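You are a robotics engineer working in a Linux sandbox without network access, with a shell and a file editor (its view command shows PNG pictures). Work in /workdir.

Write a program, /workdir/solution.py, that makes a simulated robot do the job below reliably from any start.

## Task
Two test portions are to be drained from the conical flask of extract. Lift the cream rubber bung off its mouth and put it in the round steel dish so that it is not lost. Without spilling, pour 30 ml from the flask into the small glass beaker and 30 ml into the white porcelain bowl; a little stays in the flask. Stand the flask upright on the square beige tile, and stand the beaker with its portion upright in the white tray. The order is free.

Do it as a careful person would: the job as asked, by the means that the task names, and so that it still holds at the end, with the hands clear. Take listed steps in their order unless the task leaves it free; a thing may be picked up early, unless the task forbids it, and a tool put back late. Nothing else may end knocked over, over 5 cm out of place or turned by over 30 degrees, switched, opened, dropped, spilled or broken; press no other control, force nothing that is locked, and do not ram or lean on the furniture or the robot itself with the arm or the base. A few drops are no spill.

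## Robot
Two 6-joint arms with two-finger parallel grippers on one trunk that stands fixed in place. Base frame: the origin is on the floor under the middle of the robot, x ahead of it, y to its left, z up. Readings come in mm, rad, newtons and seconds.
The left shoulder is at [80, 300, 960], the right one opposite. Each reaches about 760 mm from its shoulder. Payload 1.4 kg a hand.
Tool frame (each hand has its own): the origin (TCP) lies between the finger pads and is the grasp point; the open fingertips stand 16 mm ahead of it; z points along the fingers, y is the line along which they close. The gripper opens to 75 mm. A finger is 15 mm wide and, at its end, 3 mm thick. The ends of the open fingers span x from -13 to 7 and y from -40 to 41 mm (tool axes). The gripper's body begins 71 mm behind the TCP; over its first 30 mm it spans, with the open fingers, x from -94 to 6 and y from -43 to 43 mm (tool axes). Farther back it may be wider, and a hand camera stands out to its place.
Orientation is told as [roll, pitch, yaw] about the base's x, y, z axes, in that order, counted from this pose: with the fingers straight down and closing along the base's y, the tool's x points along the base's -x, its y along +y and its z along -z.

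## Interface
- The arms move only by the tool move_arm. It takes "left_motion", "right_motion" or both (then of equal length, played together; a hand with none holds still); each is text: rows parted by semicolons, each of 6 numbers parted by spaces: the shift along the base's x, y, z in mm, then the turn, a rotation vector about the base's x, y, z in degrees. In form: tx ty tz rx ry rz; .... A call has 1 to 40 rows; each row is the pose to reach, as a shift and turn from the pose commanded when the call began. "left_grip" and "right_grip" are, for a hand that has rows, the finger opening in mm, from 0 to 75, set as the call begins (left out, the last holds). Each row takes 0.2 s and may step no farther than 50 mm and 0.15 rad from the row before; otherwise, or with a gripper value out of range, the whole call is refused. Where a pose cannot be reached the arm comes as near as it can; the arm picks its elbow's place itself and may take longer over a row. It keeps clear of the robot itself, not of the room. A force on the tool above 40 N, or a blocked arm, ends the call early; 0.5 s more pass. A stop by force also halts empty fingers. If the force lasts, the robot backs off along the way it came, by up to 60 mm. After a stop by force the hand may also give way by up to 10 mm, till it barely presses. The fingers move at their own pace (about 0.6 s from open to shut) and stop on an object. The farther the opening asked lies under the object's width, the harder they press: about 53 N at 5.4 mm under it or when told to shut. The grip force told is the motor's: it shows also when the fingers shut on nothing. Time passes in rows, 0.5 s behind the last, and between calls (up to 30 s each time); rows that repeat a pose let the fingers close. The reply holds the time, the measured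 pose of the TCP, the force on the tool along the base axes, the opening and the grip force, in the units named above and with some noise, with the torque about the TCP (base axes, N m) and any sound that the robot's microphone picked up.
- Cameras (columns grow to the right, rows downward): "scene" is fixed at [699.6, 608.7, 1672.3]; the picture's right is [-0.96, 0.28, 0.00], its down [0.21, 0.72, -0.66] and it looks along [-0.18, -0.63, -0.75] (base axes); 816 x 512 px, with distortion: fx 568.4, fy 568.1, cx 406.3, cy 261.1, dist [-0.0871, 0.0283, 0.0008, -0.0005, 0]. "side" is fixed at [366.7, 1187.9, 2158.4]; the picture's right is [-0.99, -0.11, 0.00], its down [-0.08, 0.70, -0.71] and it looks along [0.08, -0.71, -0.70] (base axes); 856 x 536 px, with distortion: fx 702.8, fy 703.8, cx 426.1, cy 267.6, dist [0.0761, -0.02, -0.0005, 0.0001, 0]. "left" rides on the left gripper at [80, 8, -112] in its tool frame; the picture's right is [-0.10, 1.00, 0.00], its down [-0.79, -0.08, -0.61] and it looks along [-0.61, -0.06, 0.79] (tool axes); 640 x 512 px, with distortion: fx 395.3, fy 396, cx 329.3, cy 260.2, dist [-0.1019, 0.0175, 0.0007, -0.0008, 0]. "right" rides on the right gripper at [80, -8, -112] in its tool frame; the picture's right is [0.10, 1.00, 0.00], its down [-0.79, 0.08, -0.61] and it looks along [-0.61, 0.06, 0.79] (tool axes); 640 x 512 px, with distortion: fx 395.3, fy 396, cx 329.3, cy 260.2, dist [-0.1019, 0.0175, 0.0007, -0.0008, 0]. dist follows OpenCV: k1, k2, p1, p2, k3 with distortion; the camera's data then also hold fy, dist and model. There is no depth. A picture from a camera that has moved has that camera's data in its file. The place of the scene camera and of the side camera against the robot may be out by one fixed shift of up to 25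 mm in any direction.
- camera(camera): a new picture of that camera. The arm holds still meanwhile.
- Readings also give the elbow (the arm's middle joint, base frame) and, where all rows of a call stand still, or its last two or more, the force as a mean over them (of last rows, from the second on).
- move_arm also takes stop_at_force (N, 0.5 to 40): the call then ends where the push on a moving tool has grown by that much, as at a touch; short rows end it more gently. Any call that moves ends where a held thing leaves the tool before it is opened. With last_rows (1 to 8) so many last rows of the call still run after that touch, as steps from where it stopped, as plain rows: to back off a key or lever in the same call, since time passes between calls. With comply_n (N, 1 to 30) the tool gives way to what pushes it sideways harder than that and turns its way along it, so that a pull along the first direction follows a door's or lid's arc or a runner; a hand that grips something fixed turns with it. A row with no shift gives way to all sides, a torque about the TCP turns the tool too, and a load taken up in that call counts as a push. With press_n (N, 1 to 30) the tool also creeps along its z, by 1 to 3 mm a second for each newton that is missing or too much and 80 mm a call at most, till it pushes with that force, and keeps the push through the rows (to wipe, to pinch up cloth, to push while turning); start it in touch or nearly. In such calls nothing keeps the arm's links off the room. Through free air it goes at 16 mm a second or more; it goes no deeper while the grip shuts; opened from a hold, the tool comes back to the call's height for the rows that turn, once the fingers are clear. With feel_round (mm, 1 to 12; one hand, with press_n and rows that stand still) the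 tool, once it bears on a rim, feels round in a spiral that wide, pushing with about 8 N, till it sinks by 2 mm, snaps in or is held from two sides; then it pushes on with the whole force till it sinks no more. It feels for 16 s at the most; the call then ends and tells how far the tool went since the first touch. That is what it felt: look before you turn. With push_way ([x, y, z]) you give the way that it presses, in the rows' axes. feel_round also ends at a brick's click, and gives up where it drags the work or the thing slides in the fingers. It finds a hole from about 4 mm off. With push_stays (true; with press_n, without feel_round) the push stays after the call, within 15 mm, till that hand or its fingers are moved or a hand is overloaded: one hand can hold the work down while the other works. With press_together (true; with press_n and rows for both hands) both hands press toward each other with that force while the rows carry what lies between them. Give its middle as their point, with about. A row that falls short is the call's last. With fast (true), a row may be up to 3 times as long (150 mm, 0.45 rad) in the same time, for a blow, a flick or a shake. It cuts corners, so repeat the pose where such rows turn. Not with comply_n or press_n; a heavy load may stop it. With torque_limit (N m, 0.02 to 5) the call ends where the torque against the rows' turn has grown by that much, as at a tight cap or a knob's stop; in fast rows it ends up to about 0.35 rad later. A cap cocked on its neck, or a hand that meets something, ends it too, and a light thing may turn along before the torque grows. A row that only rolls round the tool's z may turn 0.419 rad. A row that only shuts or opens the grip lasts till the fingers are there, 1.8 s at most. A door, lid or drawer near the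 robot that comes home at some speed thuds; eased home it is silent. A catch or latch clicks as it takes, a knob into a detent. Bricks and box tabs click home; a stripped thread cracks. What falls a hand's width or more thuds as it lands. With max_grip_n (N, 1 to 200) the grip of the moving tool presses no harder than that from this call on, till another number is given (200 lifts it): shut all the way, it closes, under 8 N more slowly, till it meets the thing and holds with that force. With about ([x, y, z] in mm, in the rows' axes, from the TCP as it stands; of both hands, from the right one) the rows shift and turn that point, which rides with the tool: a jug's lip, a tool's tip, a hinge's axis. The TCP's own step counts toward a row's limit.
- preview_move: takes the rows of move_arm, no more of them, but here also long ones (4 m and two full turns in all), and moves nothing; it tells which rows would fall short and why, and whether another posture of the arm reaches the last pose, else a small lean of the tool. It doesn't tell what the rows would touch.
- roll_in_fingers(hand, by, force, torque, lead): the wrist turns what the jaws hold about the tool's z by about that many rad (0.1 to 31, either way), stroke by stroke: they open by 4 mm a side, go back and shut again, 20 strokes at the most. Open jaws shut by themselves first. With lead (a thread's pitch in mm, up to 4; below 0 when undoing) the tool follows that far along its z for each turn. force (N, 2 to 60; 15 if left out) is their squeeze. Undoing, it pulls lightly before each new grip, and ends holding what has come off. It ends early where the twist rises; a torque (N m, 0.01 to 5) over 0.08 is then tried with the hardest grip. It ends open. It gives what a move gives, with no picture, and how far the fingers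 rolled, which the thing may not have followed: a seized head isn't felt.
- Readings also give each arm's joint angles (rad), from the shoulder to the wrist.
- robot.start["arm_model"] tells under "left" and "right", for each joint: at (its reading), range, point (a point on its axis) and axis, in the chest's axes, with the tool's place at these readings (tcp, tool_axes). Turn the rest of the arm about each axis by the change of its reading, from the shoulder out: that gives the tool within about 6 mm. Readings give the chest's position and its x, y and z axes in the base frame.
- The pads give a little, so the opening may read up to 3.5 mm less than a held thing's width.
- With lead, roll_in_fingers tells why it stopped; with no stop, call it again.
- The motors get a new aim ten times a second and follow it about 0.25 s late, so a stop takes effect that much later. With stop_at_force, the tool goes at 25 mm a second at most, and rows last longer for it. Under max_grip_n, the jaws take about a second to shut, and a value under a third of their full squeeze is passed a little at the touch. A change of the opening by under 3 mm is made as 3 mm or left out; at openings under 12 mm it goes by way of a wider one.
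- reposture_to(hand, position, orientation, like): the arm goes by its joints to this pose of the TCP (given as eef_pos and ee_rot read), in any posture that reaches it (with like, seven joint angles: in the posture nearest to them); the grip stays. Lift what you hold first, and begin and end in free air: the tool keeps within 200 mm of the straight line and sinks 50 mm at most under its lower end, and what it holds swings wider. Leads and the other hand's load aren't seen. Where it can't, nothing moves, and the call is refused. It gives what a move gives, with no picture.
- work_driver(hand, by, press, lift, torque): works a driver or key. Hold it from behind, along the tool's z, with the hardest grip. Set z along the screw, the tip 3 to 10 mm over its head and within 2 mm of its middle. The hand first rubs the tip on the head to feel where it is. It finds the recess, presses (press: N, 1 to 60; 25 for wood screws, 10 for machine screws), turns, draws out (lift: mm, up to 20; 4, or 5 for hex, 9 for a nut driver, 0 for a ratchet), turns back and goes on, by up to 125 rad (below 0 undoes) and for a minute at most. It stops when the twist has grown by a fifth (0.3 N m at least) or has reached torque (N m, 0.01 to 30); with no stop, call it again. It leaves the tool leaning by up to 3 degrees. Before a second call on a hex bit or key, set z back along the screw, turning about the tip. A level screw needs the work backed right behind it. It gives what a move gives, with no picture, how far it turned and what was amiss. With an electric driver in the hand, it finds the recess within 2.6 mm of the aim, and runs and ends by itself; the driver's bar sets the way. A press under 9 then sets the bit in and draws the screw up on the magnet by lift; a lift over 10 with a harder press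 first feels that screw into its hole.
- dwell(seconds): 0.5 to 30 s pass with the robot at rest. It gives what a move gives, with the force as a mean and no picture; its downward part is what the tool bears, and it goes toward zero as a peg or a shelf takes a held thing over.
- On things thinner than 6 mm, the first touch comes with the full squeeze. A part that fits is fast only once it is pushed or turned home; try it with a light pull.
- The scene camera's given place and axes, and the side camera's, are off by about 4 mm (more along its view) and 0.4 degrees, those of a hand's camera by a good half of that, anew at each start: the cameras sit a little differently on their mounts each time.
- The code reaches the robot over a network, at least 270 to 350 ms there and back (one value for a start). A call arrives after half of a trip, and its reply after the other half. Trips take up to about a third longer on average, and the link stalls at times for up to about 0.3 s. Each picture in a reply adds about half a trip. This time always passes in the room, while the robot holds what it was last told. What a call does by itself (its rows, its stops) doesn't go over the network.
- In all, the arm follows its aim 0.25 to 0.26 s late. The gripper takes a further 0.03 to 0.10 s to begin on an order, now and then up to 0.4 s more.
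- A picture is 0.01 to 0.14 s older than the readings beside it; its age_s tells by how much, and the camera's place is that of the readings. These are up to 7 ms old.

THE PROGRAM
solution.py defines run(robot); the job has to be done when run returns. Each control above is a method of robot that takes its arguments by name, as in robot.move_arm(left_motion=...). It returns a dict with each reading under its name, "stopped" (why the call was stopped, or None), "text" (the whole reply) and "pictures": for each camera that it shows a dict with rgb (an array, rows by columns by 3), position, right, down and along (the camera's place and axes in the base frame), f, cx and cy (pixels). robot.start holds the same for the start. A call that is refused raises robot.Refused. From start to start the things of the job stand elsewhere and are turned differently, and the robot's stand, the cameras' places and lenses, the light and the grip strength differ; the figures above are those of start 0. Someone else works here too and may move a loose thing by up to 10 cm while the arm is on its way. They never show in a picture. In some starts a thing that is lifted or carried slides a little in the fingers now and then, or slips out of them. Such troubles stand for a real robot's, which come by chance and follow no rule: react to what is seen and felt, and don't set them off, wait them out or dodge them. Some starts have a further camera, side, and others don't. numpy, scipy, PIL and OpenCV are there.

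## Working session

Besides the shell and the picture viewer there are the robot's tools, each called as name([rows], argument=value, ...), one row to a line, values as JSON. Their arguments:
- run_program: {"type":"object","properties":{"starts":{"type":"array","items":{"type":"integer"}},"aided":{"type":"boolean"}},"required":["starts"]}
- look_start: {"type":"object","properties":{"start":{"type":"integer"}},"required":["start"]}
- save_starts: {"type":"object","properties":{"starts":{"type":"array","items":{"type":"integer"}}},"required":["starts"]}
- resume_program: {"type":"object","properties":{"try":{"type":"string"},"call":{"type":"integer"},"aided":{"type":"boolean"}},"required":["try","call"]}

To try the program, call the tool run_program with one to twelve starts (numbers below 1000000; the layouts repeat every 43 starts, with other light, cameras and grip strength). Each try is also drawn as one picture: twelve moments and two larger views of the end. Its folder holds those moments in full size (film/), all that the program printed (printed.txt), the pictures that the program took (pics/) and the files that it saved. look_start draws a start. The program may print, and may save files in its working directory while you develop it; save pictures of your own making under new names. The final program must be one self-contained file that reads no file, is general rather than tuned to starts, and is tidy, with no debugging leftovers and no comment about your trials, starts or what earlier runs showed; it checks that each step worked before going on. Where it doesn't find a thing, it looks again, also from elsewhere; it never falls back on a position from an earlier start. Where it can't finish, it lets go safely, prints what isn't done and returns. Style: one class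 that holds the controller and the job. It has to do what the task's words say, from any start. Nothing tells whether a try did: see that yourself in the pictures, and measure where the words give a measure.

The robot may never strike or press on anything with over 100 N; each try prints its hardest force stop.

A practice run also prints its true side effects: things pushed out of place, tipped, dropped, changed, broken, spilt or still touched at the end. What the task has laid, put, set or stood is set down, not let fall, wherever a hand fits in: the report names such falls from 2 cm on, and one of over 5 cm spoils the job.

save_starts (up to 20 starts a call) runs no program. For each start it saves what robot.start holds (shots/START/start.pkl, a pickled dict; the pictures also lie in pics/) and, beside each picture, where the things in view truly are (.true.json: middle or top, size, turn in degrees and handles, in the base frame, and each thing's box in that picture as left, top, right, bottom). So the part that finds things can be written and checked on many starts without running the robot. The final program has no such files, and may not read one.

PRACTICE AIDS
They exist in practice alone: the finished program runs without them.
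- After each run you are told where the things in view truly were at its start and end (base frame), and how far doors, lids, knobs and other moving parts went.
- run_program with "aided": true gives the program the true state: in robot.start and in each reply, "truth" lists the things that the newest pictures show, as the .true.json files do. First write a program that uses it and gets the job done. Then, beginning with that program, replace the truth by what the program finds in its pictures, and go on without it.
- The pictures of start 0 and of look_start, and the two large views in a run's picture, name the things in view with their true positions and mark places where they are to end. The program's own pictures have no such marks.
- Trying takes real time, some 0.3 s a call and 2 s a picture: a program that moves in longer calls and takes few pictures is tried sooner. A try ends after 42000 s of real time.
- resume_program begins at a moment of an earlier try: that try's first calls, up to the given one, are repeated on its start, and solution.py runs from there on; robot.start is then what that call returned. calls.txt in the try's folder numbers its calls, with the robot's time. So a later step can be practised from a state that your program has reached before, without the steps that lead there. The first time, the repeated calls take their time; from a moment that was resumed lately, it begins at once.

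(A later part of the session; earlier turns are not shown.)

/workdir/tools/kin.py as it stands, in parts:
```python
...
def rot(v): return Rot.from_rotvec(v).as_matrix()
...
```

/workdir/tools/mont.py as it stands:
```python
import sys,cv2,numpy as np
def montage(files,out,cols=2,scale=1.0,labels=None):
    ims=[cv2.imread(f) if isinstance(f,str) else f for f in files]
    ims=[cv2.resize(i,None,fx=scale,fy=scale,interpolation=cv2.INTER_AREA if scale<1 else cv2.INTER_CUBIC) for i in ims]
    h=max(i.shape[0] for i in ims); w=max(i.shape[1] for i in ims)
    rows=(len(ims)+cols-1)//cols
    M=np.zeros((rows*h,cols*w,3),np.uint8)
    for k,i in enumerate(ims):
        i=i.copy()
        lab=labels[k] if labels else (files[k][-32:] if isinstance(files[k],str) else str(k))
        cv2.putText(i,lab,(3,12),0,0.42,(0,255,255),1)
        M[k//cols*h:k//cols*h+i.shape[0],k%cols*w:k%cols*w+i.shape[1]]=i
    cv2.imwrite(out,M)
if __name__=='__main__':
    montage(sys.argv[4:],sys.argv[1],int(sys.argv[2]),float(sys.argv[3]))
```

View /workdir/view/m1.png

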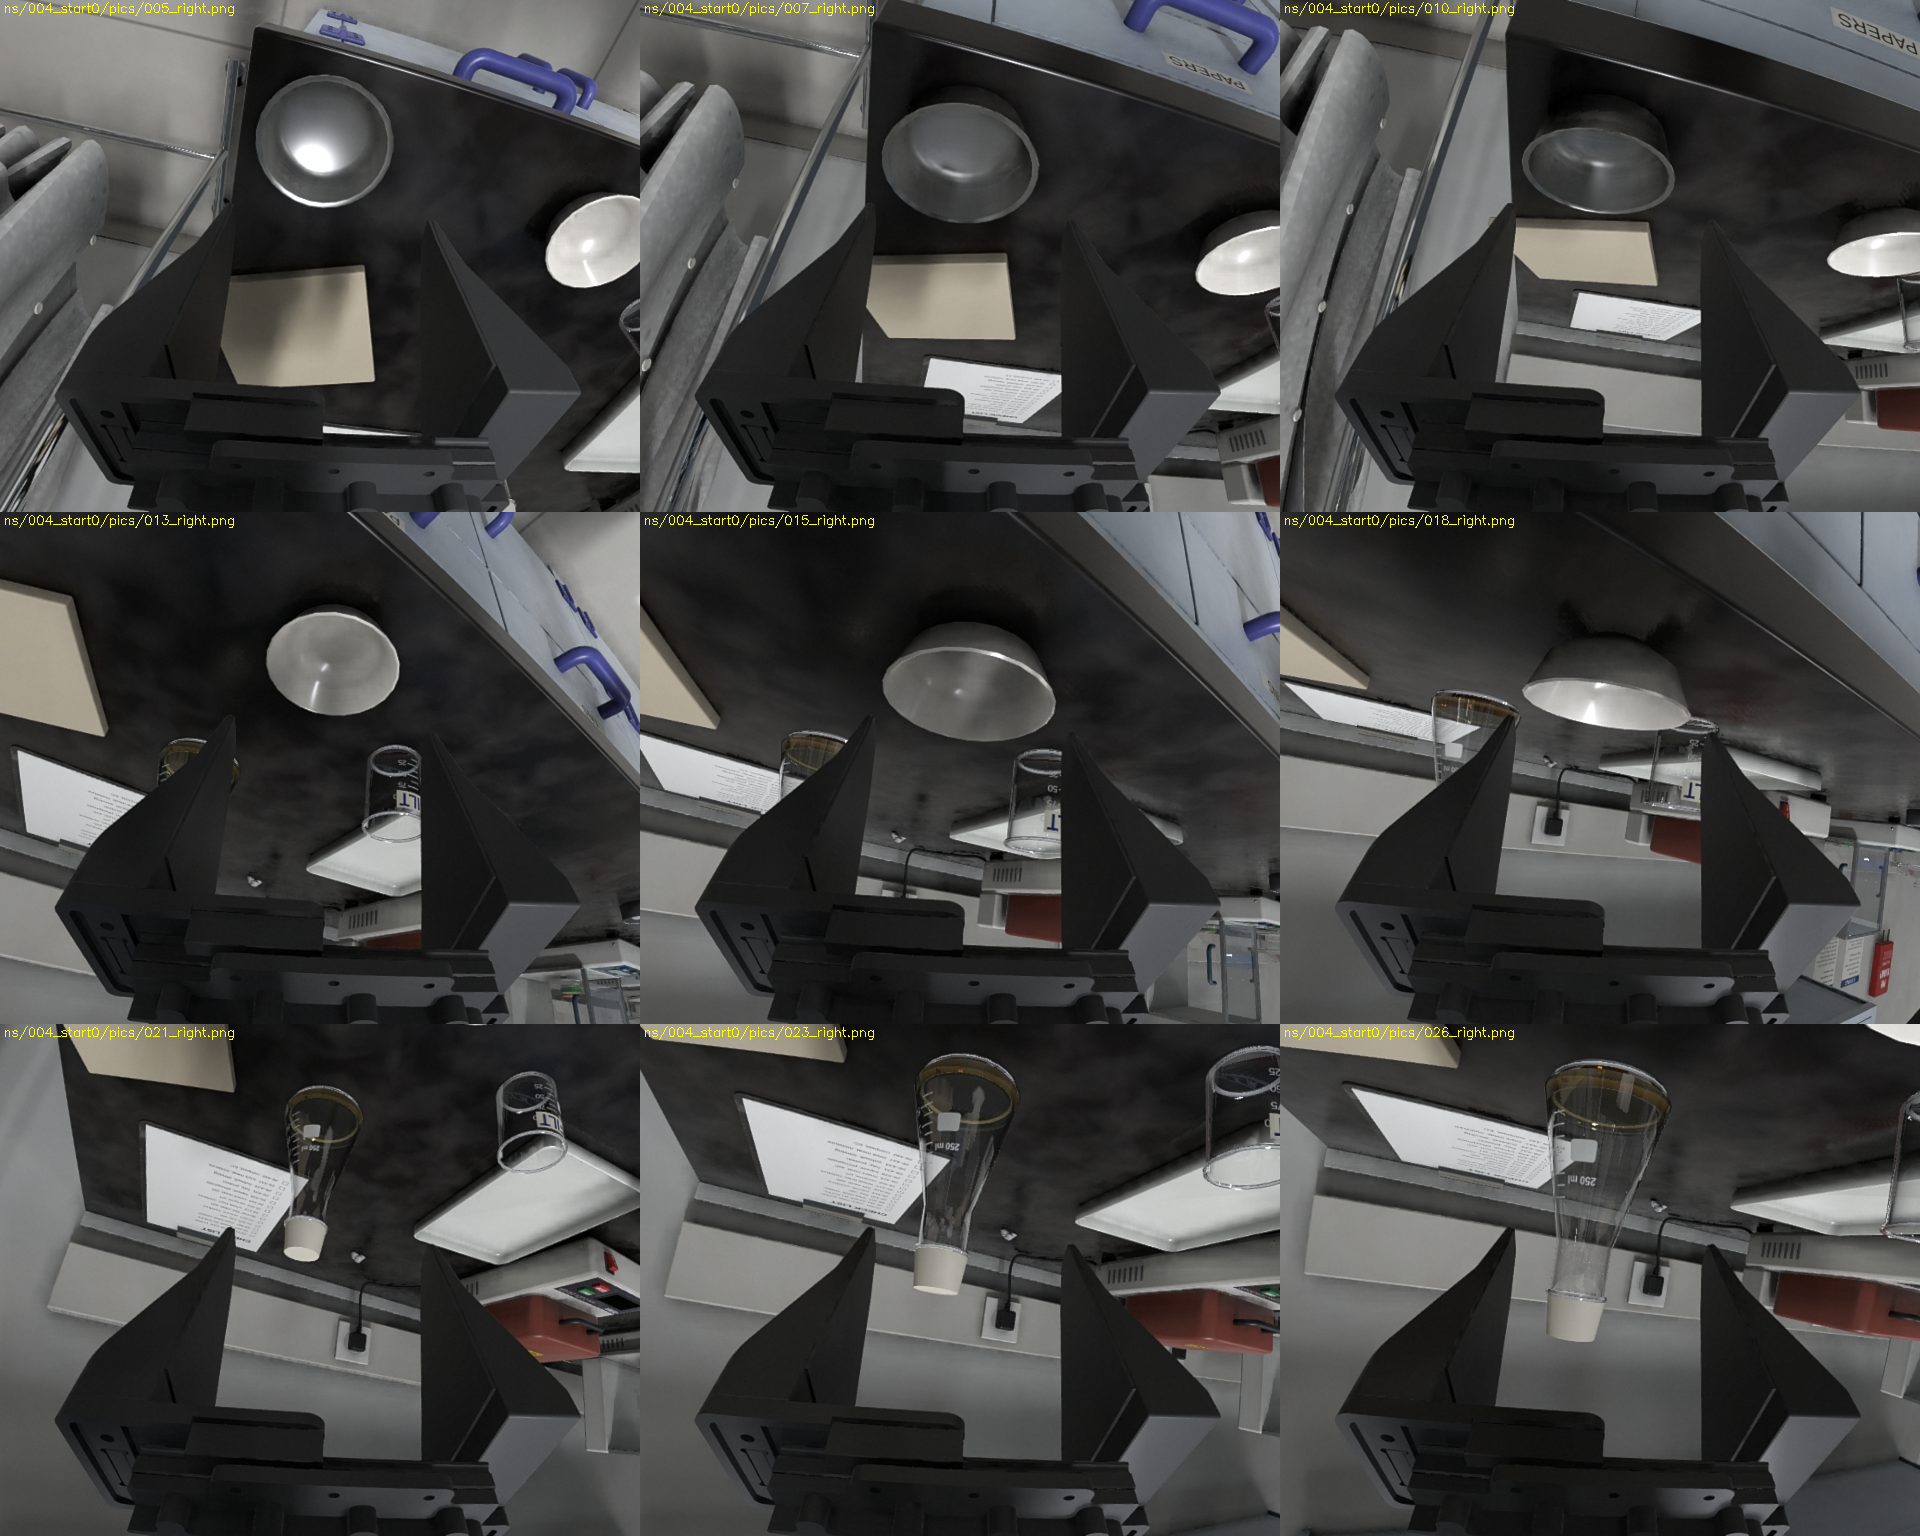

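View /workdir/view/m2.png

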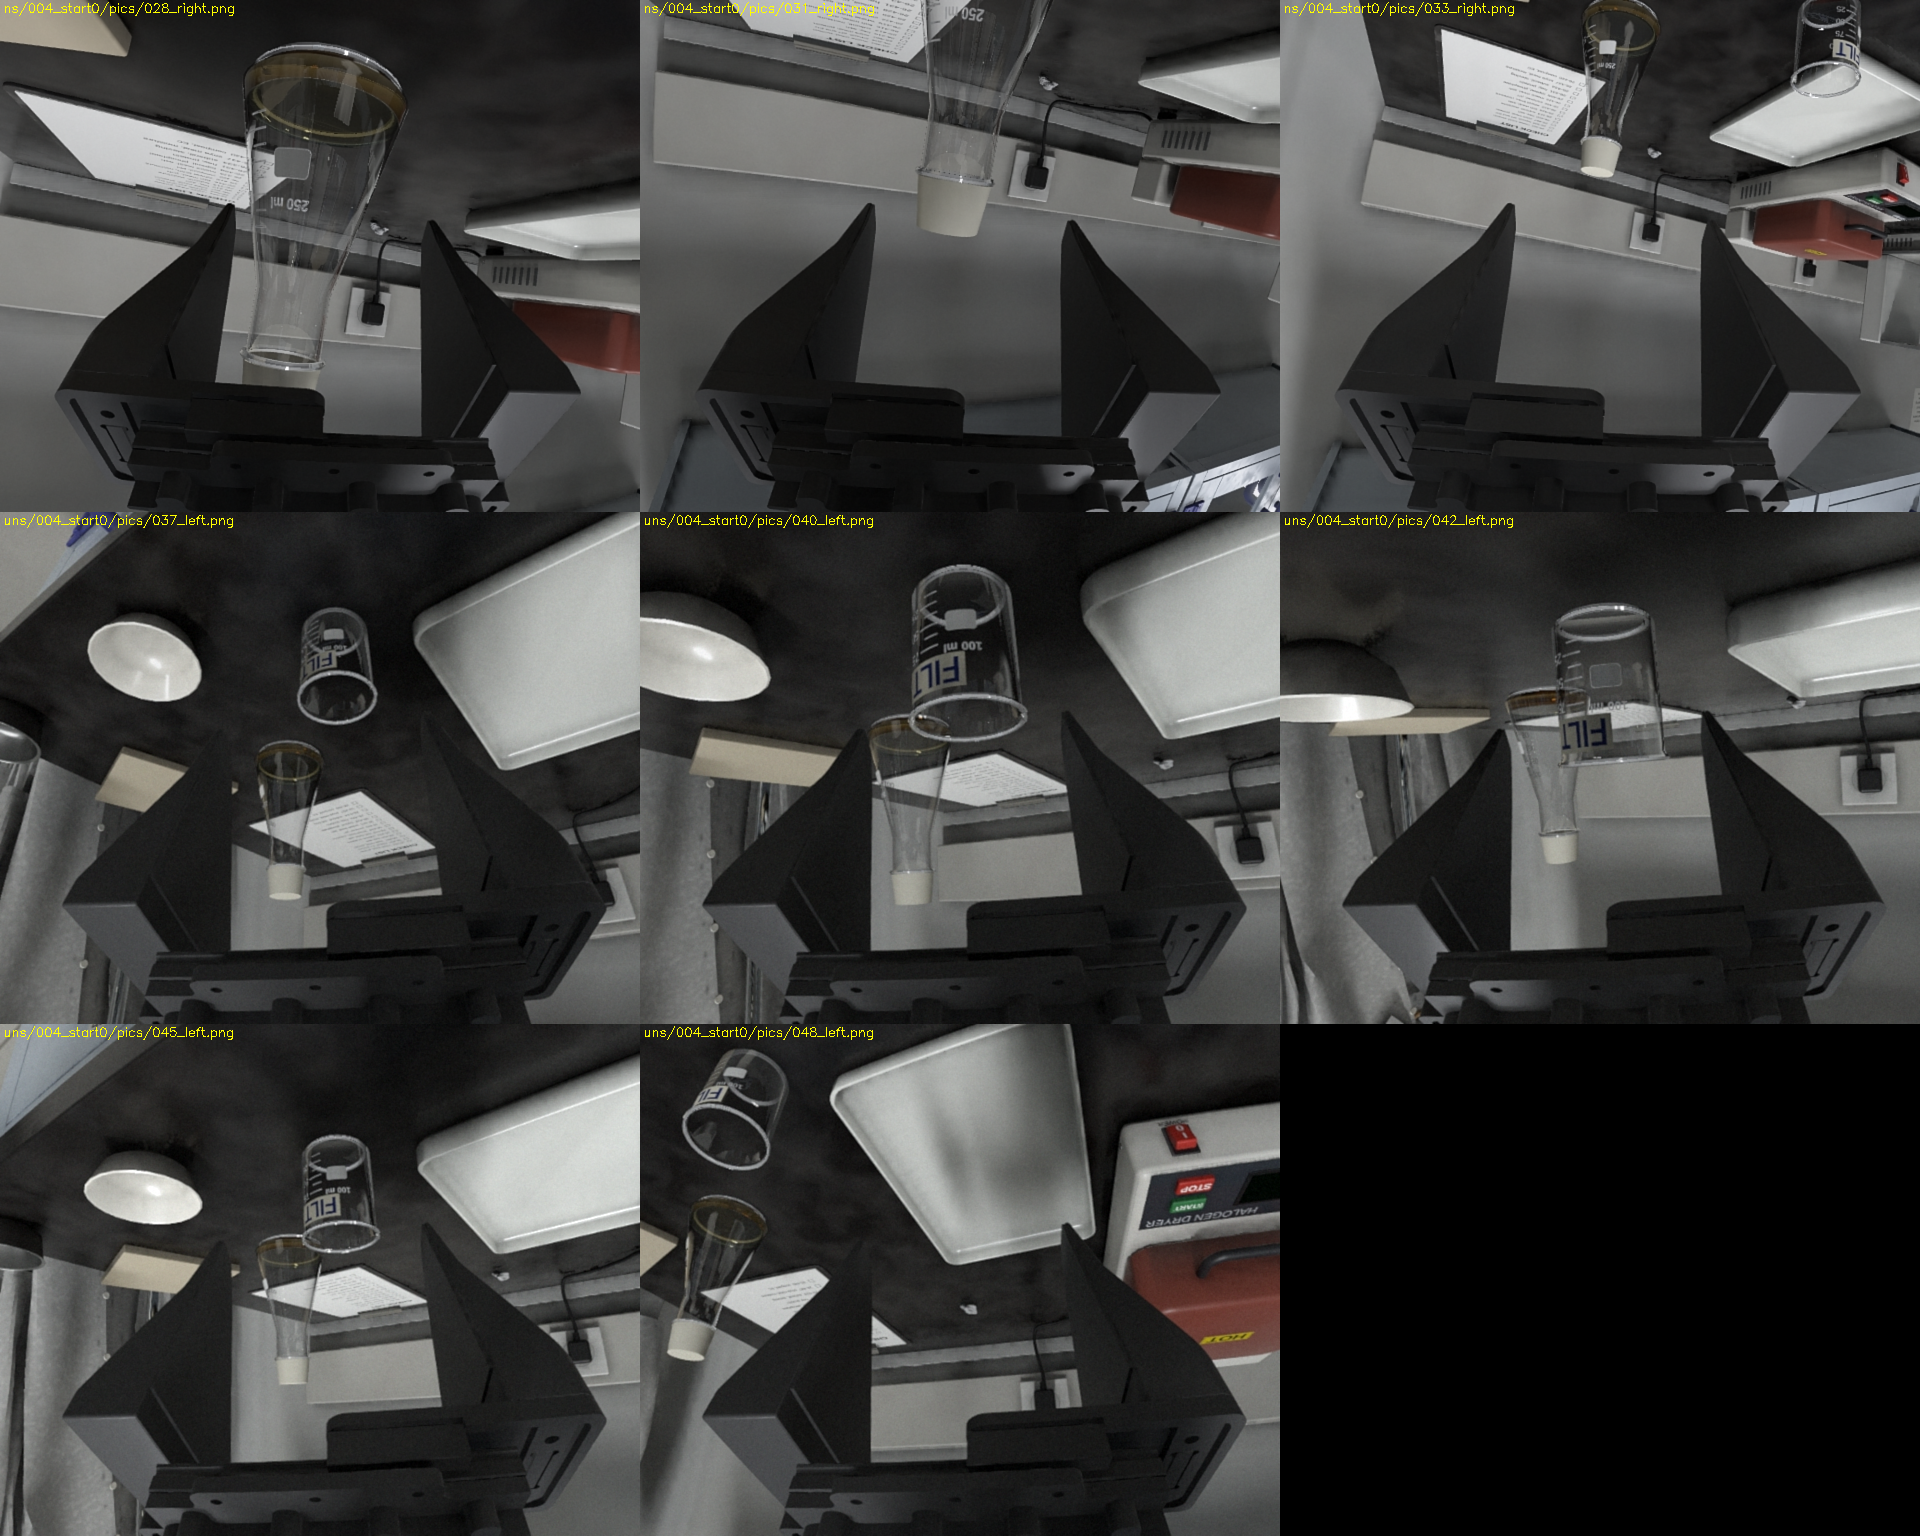

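```bash
cd /workdir; cat > tools/vis0.py <<'E'
import json,cv2,numpy as np,pickle,ast
from kin import *
from scipy.ndimage import map_coordinates,gaussian_filter
from scipy.optimize import least_squares
class Cam:
    def __init__(s,d):
        s.p=np.array(d['position'],float); s.R=Rot.from_matrix(np.array([d['right'],d['down'],d['along']]).T).as_matrix()
        s.f=np.array([d['f'],d.get('fy',d['f'])]); s.c=np.array([d['cx'],d['cy']]); s.k=np.array(d.get('dist',[0]*5))
    def proj(s,P):
        q=(P-s.p)@s.R; x=q[...,0]/q[...,2]; y=q[...,1]/q[...,2]; r2=np.minimum(x*x+y*y,2.5); k=s.k
        g=1+k[0]*r2+k[1]*r2*r2
        return np.stack([x*g+2*k[2]*x*y+k[3]*(r2+2*x*x),y*g+k[2]*(r2+2*y*y)+2*k[3]*x*y],-1)*s.f+s.c
    def ray(s,u):
        K=np.array([[s.f[0],0,s.c[0]],[0,s.f[1],s.c[1]],[0,0,1]])
        n=cv2.undistortPointsIter(np.array(u,float).reshape(-1,1,2),K,s.k,None,None,(3,30,1e-9)).reshape(-1,2)
        d=np.c_[n,np.ones(len(n))]@s.R.T
        return d/np.linalg.norm(d,axis=1)[:,None]
def load(f): return cv2.imread(f+'.png'),Cam(json.load(open(f+'.json')))
def circ(c,r,z,n=48):
    a=np.linspace(0,2*np.pi,n+1); return np.c_[c[0]+r*np.cos(a),c[1]+r*np.sin(a),np.full(n+1,z)]
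def rect(c,yaw,a,b,z):
    k=np.array([[1,1],[-1,1],[-1,-1],[1,-1],[1,1]])*[a/2,b/2]; k=np.concatenate([np.linspace(k[i],k[i+1],10) for i in range(4)])
    return np.c_[k,np.zeros(len(k))]@rot([0,0,np.radians(yaw)]).T+[c[0],c[1],z]
def draw(im,cam,P,col=(0,255,0),sc=1,o=(0,0)):
    if ((P-cam.p)@cam.R[:,2]).min()<20: return
    u=(cam.proj(P)-o+0.5)*sc-0.5; cv2.polylines(im,[np.round(u*16).astype(np.int32)],False,col,1,cv2.LINE_AA,4)
def overlay(im,cam,T):
    c=lambda n:T[n]['centre']
    for P in [circ(c('evaporating dish'),42,821),circ(c('steel weighing dish'),42,822),circ(c('small beaker'),26,859),circ(c('small beaker'),24,789),circ(c('conical flask'),38,790),circ(c('conical flask'),19,926),circ(c('rubber bung'),16,952),
        rect(c('cooling tile'),T['cooling tile']['yaw'],150,150,800),rect(c('enamel tray'),T['enamel tray']['yaw'],260,180,810)]: draw(im,cam,P)
E
cd tools; python3 - <<'E'
from vis0 import *
from mont import montage
T={t['name']:t for t in json.load(open('../shots/0/pics/000_scene.true.json'))['things']}
ims=[]
for f in ['005_right','013_right','021_right','028_right','037_left','048_left']:
    im,cam=load('../runs/004_start0/pics/'+f); overlay(im,cam,T); ims.append(im)
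montage(ims,'../view/m1.png',3,0.8)
E
```

```text
(no output)
```

View /workdir/view/m1.png

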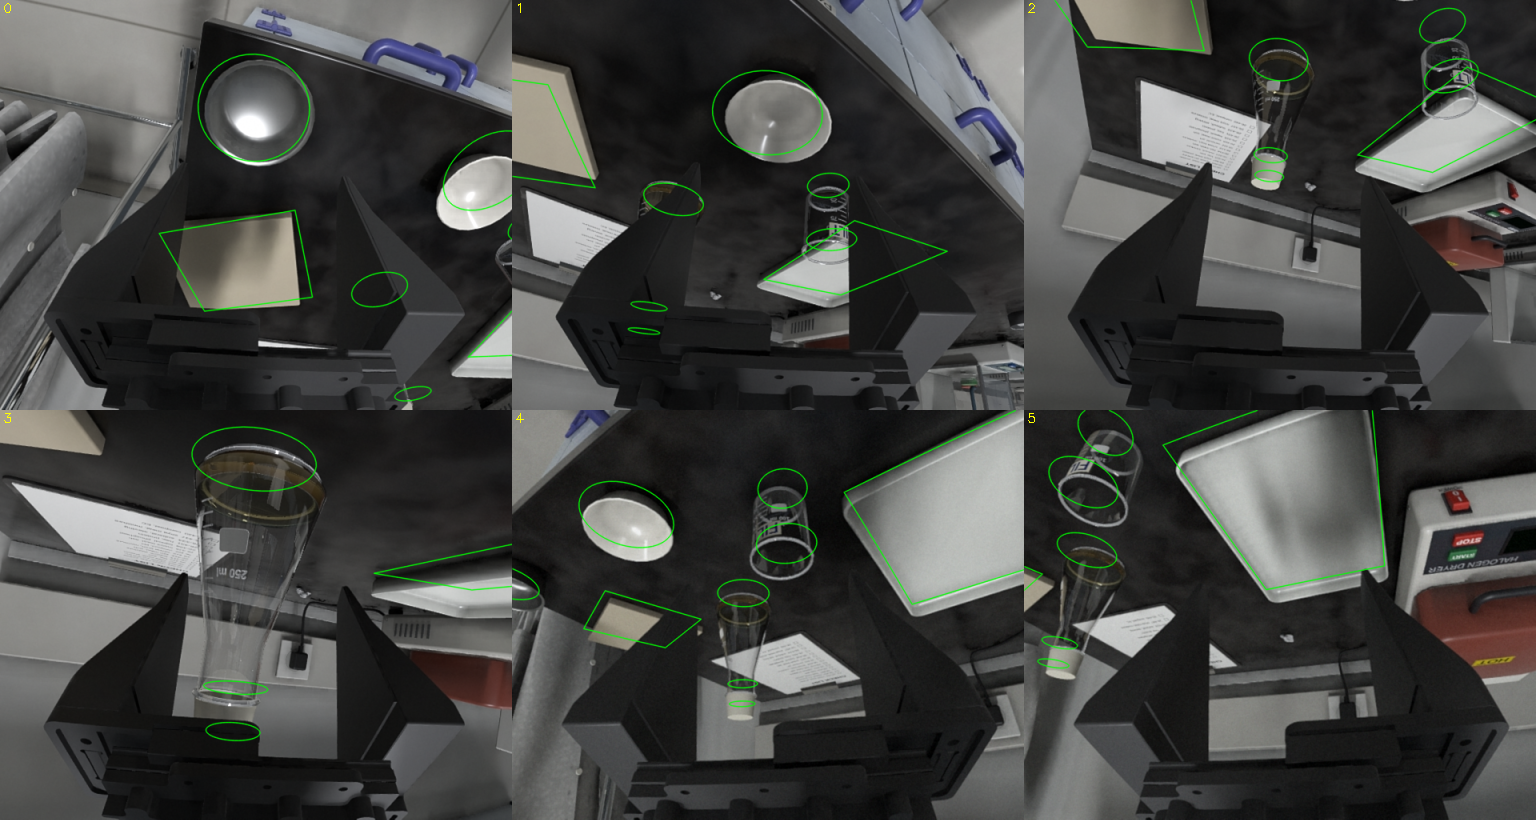

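```bash
cd /workdir/tools; cat > crop.py <<'E'
import cv2,numpy as np
def crop(f,x0,y0,x1,y1,sc,flip=True,gamma=1.0):
    im=cv2.imread(f) if isinstance(f,str) else f
    c=cv2.resize(im[y0:y1,x0:x1],None,fx=sc,fy=sc,interpolation=cv2.INTER_CUBIC)
    if gamma!=1: c=(255*(c/255.)**gamma).astype(np.uint8)
    return c[::-1,::-1].copy() if flip else c
def hcat(ims):
    h=max(i.shape[0] for i in ims); return np.hstack([np.pad(i,((0,h-i.shape[0]),(0,4),(0,0))) for i in ims])
def vcat(ims):
    w=max(i.shape[1] for i in ims); return np.vstack([np.pad(i,((0,4),(0,w-i.shape[1]),(0,0))) for i in ims])
E
python3 - <<'E'
from crop import *
p='../runs/004_start0/pics/'
cv2.imwrite('../view/m1.png',hcat([crop(p+'028_right.png',230,30,420,390,2.6,gamma=.7),vcat([crop(p+'031_right.png',260,110,380,245,3.4,gamma=.7),crop(p+'040_left.png',255,45,400,240,2.4,gamma=.7)]),vcat([crop(p+'042_left.png',260,80,400,265,3,gamma=.7),crop(p+'018_right.png',235,105,420,230,2.6,gamma=.7)])]))
E
```

```text
(no output)
```

View /workdir/view/m1.png

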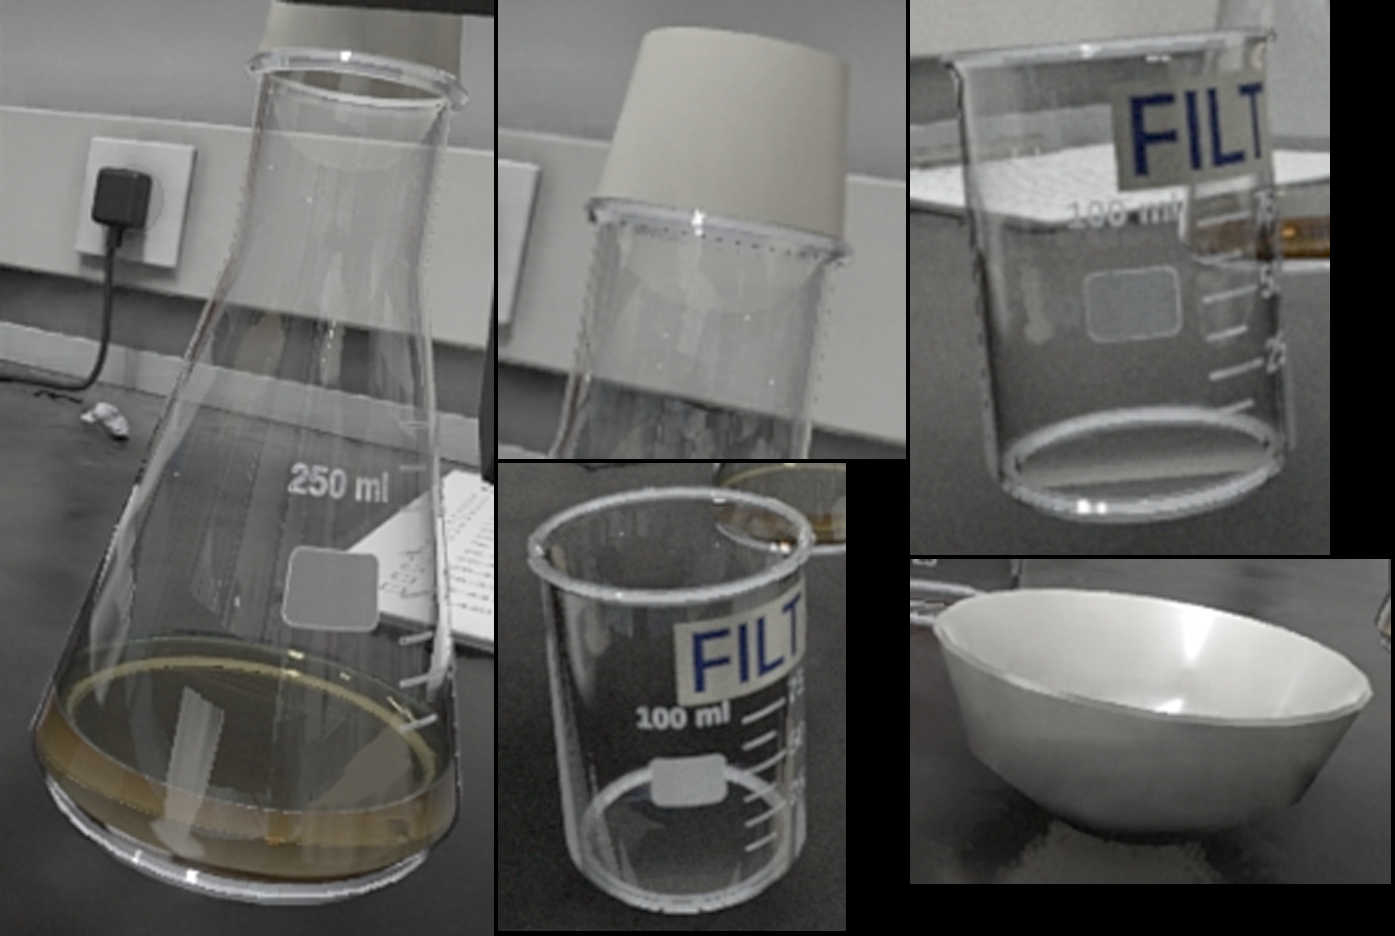

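```bash
cd /workdir/tools; cat > fit0.py <<'E'
from vis0 import *
TABLE=788.
NAMES={'bung':'rubber bung','dish':'steel weighing dish','flask':'conical flask','beaker':'small beaker','bowl':'evaporating dish','tile':'cooling tile','tray':'enamel tray'}
def ring(r,z,n=48):
    a=(np.arange(n)+.5)*2*np.pi/n
    return np.c_[r*np.cos(a),r*np.sin(a),np.full(n,z)],np.c_[-np.sin(a),np.cos(a),0*a]
def sides(r0,z0,r1,z1,eye,n=10):
    f=(np.arange(n)+.5)/n; r=r0+(r1-r0)*f; z=z0+(z1-z0)*f; sl=(r1-r0)/(z1-z0)
    c=np.clip((r0-sl*(z0-eye[2]))/np.hypot(eye[0],eye[1]),-1,1); P=[];T=[]
    for s in (1,-1):
        a=np.arctan2(eye[1],eye[0])+s*np.arccos(c)
        P.append(np.c_[r*np.cos(a),r*np.sin(a),z]); T.append(np.tile(s*np.array([sl*np.cos(a),sl*np.sin(a),1]),(n,1)))
    return np.vstack(P),np.vstack(T)
def box(a,b,z,cut,n=12):
    P=[];T=[]
    for k in range(4):
        u=np.array([np.cos(k*np.pi/2),np.sin(k*np.pi/2),0]); t=np.array([-u[1],u[0],0]); h,w=(a/2,b/2) if k%2==0 else (b/2,a/2)
        P.append(u*h+np.linspace(-w+cut,w-cut,n)[:,None]*t+[0,0,z]); T.append(np.tile(t,(n,1)))
    return np.vstack(P),np.vstack(T)
G=dict(bowl_r=42,bowl_z=32.5,dish_r=42,dish_z=33.5,bk_r=25.5,bk_z=71,bb_r=22,bb_z=1.5,bu_r0=19,bu_r1=16,bu_z=164,tile_a=150,tile_z=12,tray_a=259,tray_b=179,tray_z=21,fr_r=18.5,fr_z=137,fb_r=35,fb_z=1.5,fc_r0=39.5,fc_r1=17,fn_r=16)
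def outline(name,eye,G=G):
    if name=='bowl': return [(*ring(G['bowl_r'],G['bowl_z']),'step')]
    if name=='dish': return [(*ring(G['dish_r'],G['dish_z']),'step')]
    if name=='beaker': return [(*ring(G['bk_r'],G['bk_z']),'ridge'),(*ring(G['bb_r'],G['bb_z']),'ridge')]
    if name=='tile':
        P,T=box(G['tile_a'],G['tile_a'],G['tile_z'],6); near=np.einsum('ij,ij->i',np.cross(T,[0,0,1]),eye-P)>0
        P[near,2]=0.5
        return [(P,T,'step')]
    if name=='tray':
        P,T=box(G['tray_a'],G['tray_b'],G['tray_z'],22); return [(P,T,'step')]
    if name=='flask':
        P,T=ring(G['bu_r1'],G['bu_z'],32); far=(P[:,:2]@eye[:2]<0)==(eye[2]>G['bu_z'])
        if eye[2]<G['bu_z']: T=-T
        Pb,Tb=ring(G['fb_r'],G['fb_z']); nb=Pb[:,:2]@eye[:2]>0.4*35*np.hypot(*eye[:2])
        return [(*sides(G['bu_r0'],140,G['bu_r1'],164,eye,6),'any'),(P[far],T[far],'any'),(Pb[nb],Tb[nb],'ridge')]
def place(name,x,eye,G=G):
    Rz=rot([0,0,x[2]]); o=np.array([x[0],x[1],TABLE])
    return [(P@Rz.T+o,T@Rz.T,k) for P,T,k in outline(name,(eye-o)@Rz,G)]
GRIP={'right':[(228,200),(238,205),(225,372),(328,385),(328,425),(416,430),(420,218),(435,216),(585,390),(515,480),(515,512),(120,512),(50,390),(100,318)],
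      'left':[(215,215),(232,215),(235,432),(322,430),(325,385),(440,378),(420,200),(432,198),(570,320),(612,395),(540,512),(135,512),(58,395)]}
def prep(im,hand=None):
    g=cv2.cvtColor(im,cv2.COLOR_BGR2GRAY).astype(np.float32)
    m=np.ones(g.shape,np.uint8)
    if hand: cv2.fillPoly(m,[np.array(GRIP[hand])],0); m=cv2.erode(m,np.ones((7,7)))
    m[:3]=m[-3:]=0; m[:,:3]=m[:,-3:]=0
    return cv2.GaussianBlur(g,(0,0),0.7),m
def samp(img,u): return cv2.remap(img,u[...,0].astype(np.float32),u[...,1].astype(np.float32),cv2.INTER_LINEAR,borderMode=cv2.BORDER_REPLICATE)
def normals(cam,P,T):
    u=cam.proj(P); t=cam.proj(P+0.1*T)-u; t/=np.linalg.norm(t,axis=1)[:,None]+1e-12
    return u,np.c_[-t[:,1],t[:,0]],t   # outward
def response(g,u,n,t,kind,off,w):
    def S(o): return sum(samp(g,u[:,None]+n[:,None]*o[...,None]+t[:,None]*d) for d in(-1.2,0,1.2))/3
    o=off[None,:]+0*w[:,None]
    if kind=='ridge':
        c=S(o); a=S(o-w[:,None]); b=S(o+w[:,None]); return (c-0.5*(a+b)-0.25*np.abs(a-b))
    d=S(o-0.8)-S(o+0.8)
    return d if kind=='step' else np.abs(d)
def measure(g,m,cam,P,T,kind,R):
    u,n,t=normals(cam,P,T); dep=(P-cam.p)@cam.R[:,2]
    ok=(dep>40)&(samp(m,u[:,None])[:,0]>0)&(np.abs(u-cam.c)<500).all(1)
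    off=np.arange(-R,R+.01,0.5)
    r=response(g,u,n,t,kind,off,np.clip(1.8*cam.f[0]/np.maximum(dep,40),1.5,6))
    pk=np.zeros_like(r,bool); pk[:,1:-1]=(r[:,1:-1]>=r[:,:-2])&(r[:,1:-1]>r[:,2:])
    sc=np.where(pk,np.sqrt(np.maximum(r,0))*np.exp(-0.5*(off/(0.7*R))**2),0); i=np.clip(sc.argmax(1),1,len(off)-2); k=np.arange(len(P))
    a,b,c=r[k,i-1],r[k,i],r[k,i+1]; d=off[i]+0.25*np.clip((a-c)/np.minimum(a-2*b+c,-1e-6),-1,1)
    ok&=(b>4)&pk[k,i]
    return ok,u+n*d[:,None],n,b
def moved(cam,d,piv):
    c=Cam.__new__(Cam); c.__dict__.update(cam.__dict__); R=rot(d[3:]); c.R=R@cam.R; c.p=R@(cam.p-piv)+piv+d[:3]; return c
def fitcam(g,m,cam,X,d0=None,prior=(6,.08),radii=(14,10,7,5,4,3,3,2.5,2.5),G=G):
    d=np.zeros(6) if d0 is None else d0.copy(); piv=cam.p
    for R in radii:
        c=moved(cam,d,piv); obs=[]
        for name,x in X.items():
            for j,(P,T,kind) in enumerate(place(name,x,c.p,G)):
                ok,u,n,b=measure(g,m,c,P,T,kind,R)
                if ok.sum()>3: obs.append((name,j,ok,P[ok],u[ok],n[ok],b[ok]))
        P=np.vstack([o[3] for o in obs]);U=np.vstack([o[4] for o in obs]);N=np.vstack([o[5] for o in obs])
        f=lambda d:np.r_[((moved(cam,d,piv).proj(P)-U)*N).sum(1),d[:3]/prior[0]*.5,d[3:]/prior[1]*.5]
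        s=least_squares(f,d,loss='cauchy',f_scale=R/5,x_scale=[1,1,1,.005,.005,.005]); d=s.x
    return d,obs,s.fun[:-6]
def coarse(g,m,cam,X,span=40):
    gb=cv2.GaussianBlur(g,(0,0),2); gx=cv2.Sobel(gb,cv2.CV_32F,1,0)/8; gy=cv2.Sobel(gb,cv2.CV_32F,0,1)/8; mag=np.hypot(gx,gy)+1.5; gx*=m/mag; gy*=m/mag
    best=(-1,None)
    for roll in np.radians([-6,-4,-2,0,2,4,6]):
        c=moved(cam,np.r_[0,0,0,cam.R[:,2]*roll],cam.p)
        parts=[(P,T) for n,x in X.items() for P,T,k in place(n,x,c.p) if k=='step']
        P=np.vstack([p[0] for p in parts]);T=np.vstack([p[1] for p in parts]); k=((P-c.p)@c.R[:,2]>40); u,n,t=normals(c,P[k],T[k])
        o=np.stack(np.meshgrid(np.arange(-span,span+1,2),np.arange(-span,span+1,2)),-1).reshape(-1,2)
        U=u[None]+o[:,None]; s=-(samp(gx,U)*n[:,0]+samp(gy,U)*n[:,1]).sum(1); i=s.argmax()
        if s[i]>best[0]: best=(s[i],np.r_[0,0,0,cam.R[:,2]*roll+cam.R@np.array([o[i,1],-o[i,0],0])/cam.f[0]/1.1])
    return best[1]
def truthX(things):
    T={t['name']:t for t in things}
    return {k:np.array([*T[v]['centre'][:2],np.radians(T[v]['yaw'])]) for k,v in NAMES.items() if k!='bung' and v in T}
def show(im,cam,X,obs=None,sc=1,G=G):
    im=cv2.resize(im,None,fx=sc,fy=sc,interpolation=cv2.INTER_CUBIC)
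    for n,x in X.items():
        for P,T,k in place(n,x,cam.p,G):
            for u in cam.proj(P[(P-cam.p)@cam.R[:,2]>40]): cv2.circle(im,tuple(np.round(((u+.5)*sc-.5)*16).astype(int)),12,(0,255,0),-1,cv2.LINE_AA,4)
    return im
E
python3 - <<'E'
from fit0 import *
from mont import montage
import glob
X=truthX(json.load(open('../shots/0/pics/000_scene.true.json'))['things'])
ims=[];out=[]
for f in sorted(glob.glob('../runs/004_start0/pics/0*t.png'))[2:]:
    f=f[:-4]; hand=f.split('_')[-1]
    im,cam=load(f); g,m=prep(im,hand); d=coarse(g,m,cam,X); d,obs,r=fitcam(g,m,cam,X,d)
    print(f[-9:],d[:3].round(1),np.degrees(d[3:]).round(2),'cam-frame',(d[:3]@cam.R).round(1),np.degrees(d[3:]@cam.R).round(2),len(r),np.median(np.abs(r)).round(2))
    ims.append(show(im,moved(cam,d,cam.p),X)); out.append((f,hand,d))
pickle.dump(out,open('/tmp/d004.pkl','wb'))
montage([ims[i] for i in (0,3,6,9,12,16)],'../view/m1.png',3,0.9)
E
```

```text
005_right [ 3.6 -6.2  3.9] [-1.48  1.51  4.68] cam-frame [-6.7  4.4 -1.5] [ 1.74  1.95 -4.42] 144 0.36
007_right [ 1.6 -6.4  3. ] [-2.77  1.69  4.01] cam-frame [-6.7  2.6 -1.1] [ 1.99  2.06 -4.28] 124 0.21
010_right [ 1.4 -7.4  1.8] [-3.56  1.68  3.4 ] cam-frame [-7.6  1.3 -0.2] [ 2.02  2.33 -4.2 ] 144 0.27
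013_right [ 4.  -8.5  4.8] [-3.89 -0.12  3.95] cam-frame [-9.4  3.1 -3.5] [ 1.91  1.68 -4.93] 161 0.29
015_right [ 3.1 -9.6  2. ] [-4.61 -0.42  3.36] cam-frame [-9.8  0.5 -3. ] [ 1.99  2.01 -4.97] 133 0.26
018_right [  3.4 -11.1  -0.3] [-5.02 -0.63  2.38] cam-frame [-11.1  -1.3  -3. ] [ 1.99  2.25 -4.72] 165 0.28
021_right [ 1.  -5.9  4.7] [-4.53  0.5   3.31] cam-frame [-6.   3.8 -2.7] [ 2.14  2.15 -4.75] 197 0.47
023_right [-0.3 -6.5  0.6] [-4.89  0.3   2.65] cam-frame [-5.9 -0.2 -2.9] [ 2.07  2.25 -4.66] 126 0.25
026_right [-0.2 -7.7 -1.8] [-5.17  0.36  1.86] cam-frame [-6.9 -2.1 -3.4] [ 2.2   2.4  -4.44] 102 0.21
028_right [ 0.3 -2.7 -0.6] [-5.08  0.55  1.85] cam-frame [-2.5 -0.8 -0.8] [ 2.37  1.92 -4.49] 44 0.15
031_right [-2.5 -7.7 -5.7] [-5.15  0.34  0.65] cam-frame [-5.7 -4.5 -6.7] [ 2.16  2.13 -4.23] 46 0.1
033_right [-1.3 -7.4  2.1] [-5.03  0.37  1.58] cam-frame [-6.4  1.5 -4.2] [ 2.21  1.6  -4.52] 140 0.41
/037_left [ 4.3 12.6  2.9] [ 0.25  2.98 -1.11] cam-frame [13.3  1.1 -3.1] [ 2.7  -1.63 -0.5 ] 247 0.4
/040_left [ 2.8 13.2 -0.6] [ 0.72  2.9  -1.34] cam-frame [12.9 -2.1 -3.3] [ 2.82 -1.62 -0.38] 211 0.63
/042_left [ 1.7 12.6 -4.8] [ 1.24  2.63 -1.24] cam-frame [11.6 -5.5 -4.5] [ 2.8  -1.47 -0.17] 221 0.39
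/045_left [ 2.4 12.1  0.1] [ 0.74  2.88 -1.29] cam-frame [11.8 -1.4 -3.2] [ 2.81 -1.58 -0.34] 254 0.38
/048_left [-1.  10.1 -2.1] [-1.07  2.65 -1.34] cam-frame [ 9.7 -3.6 -1.5] [ 2.33 -1.99 -0.75] 176 0.37
```

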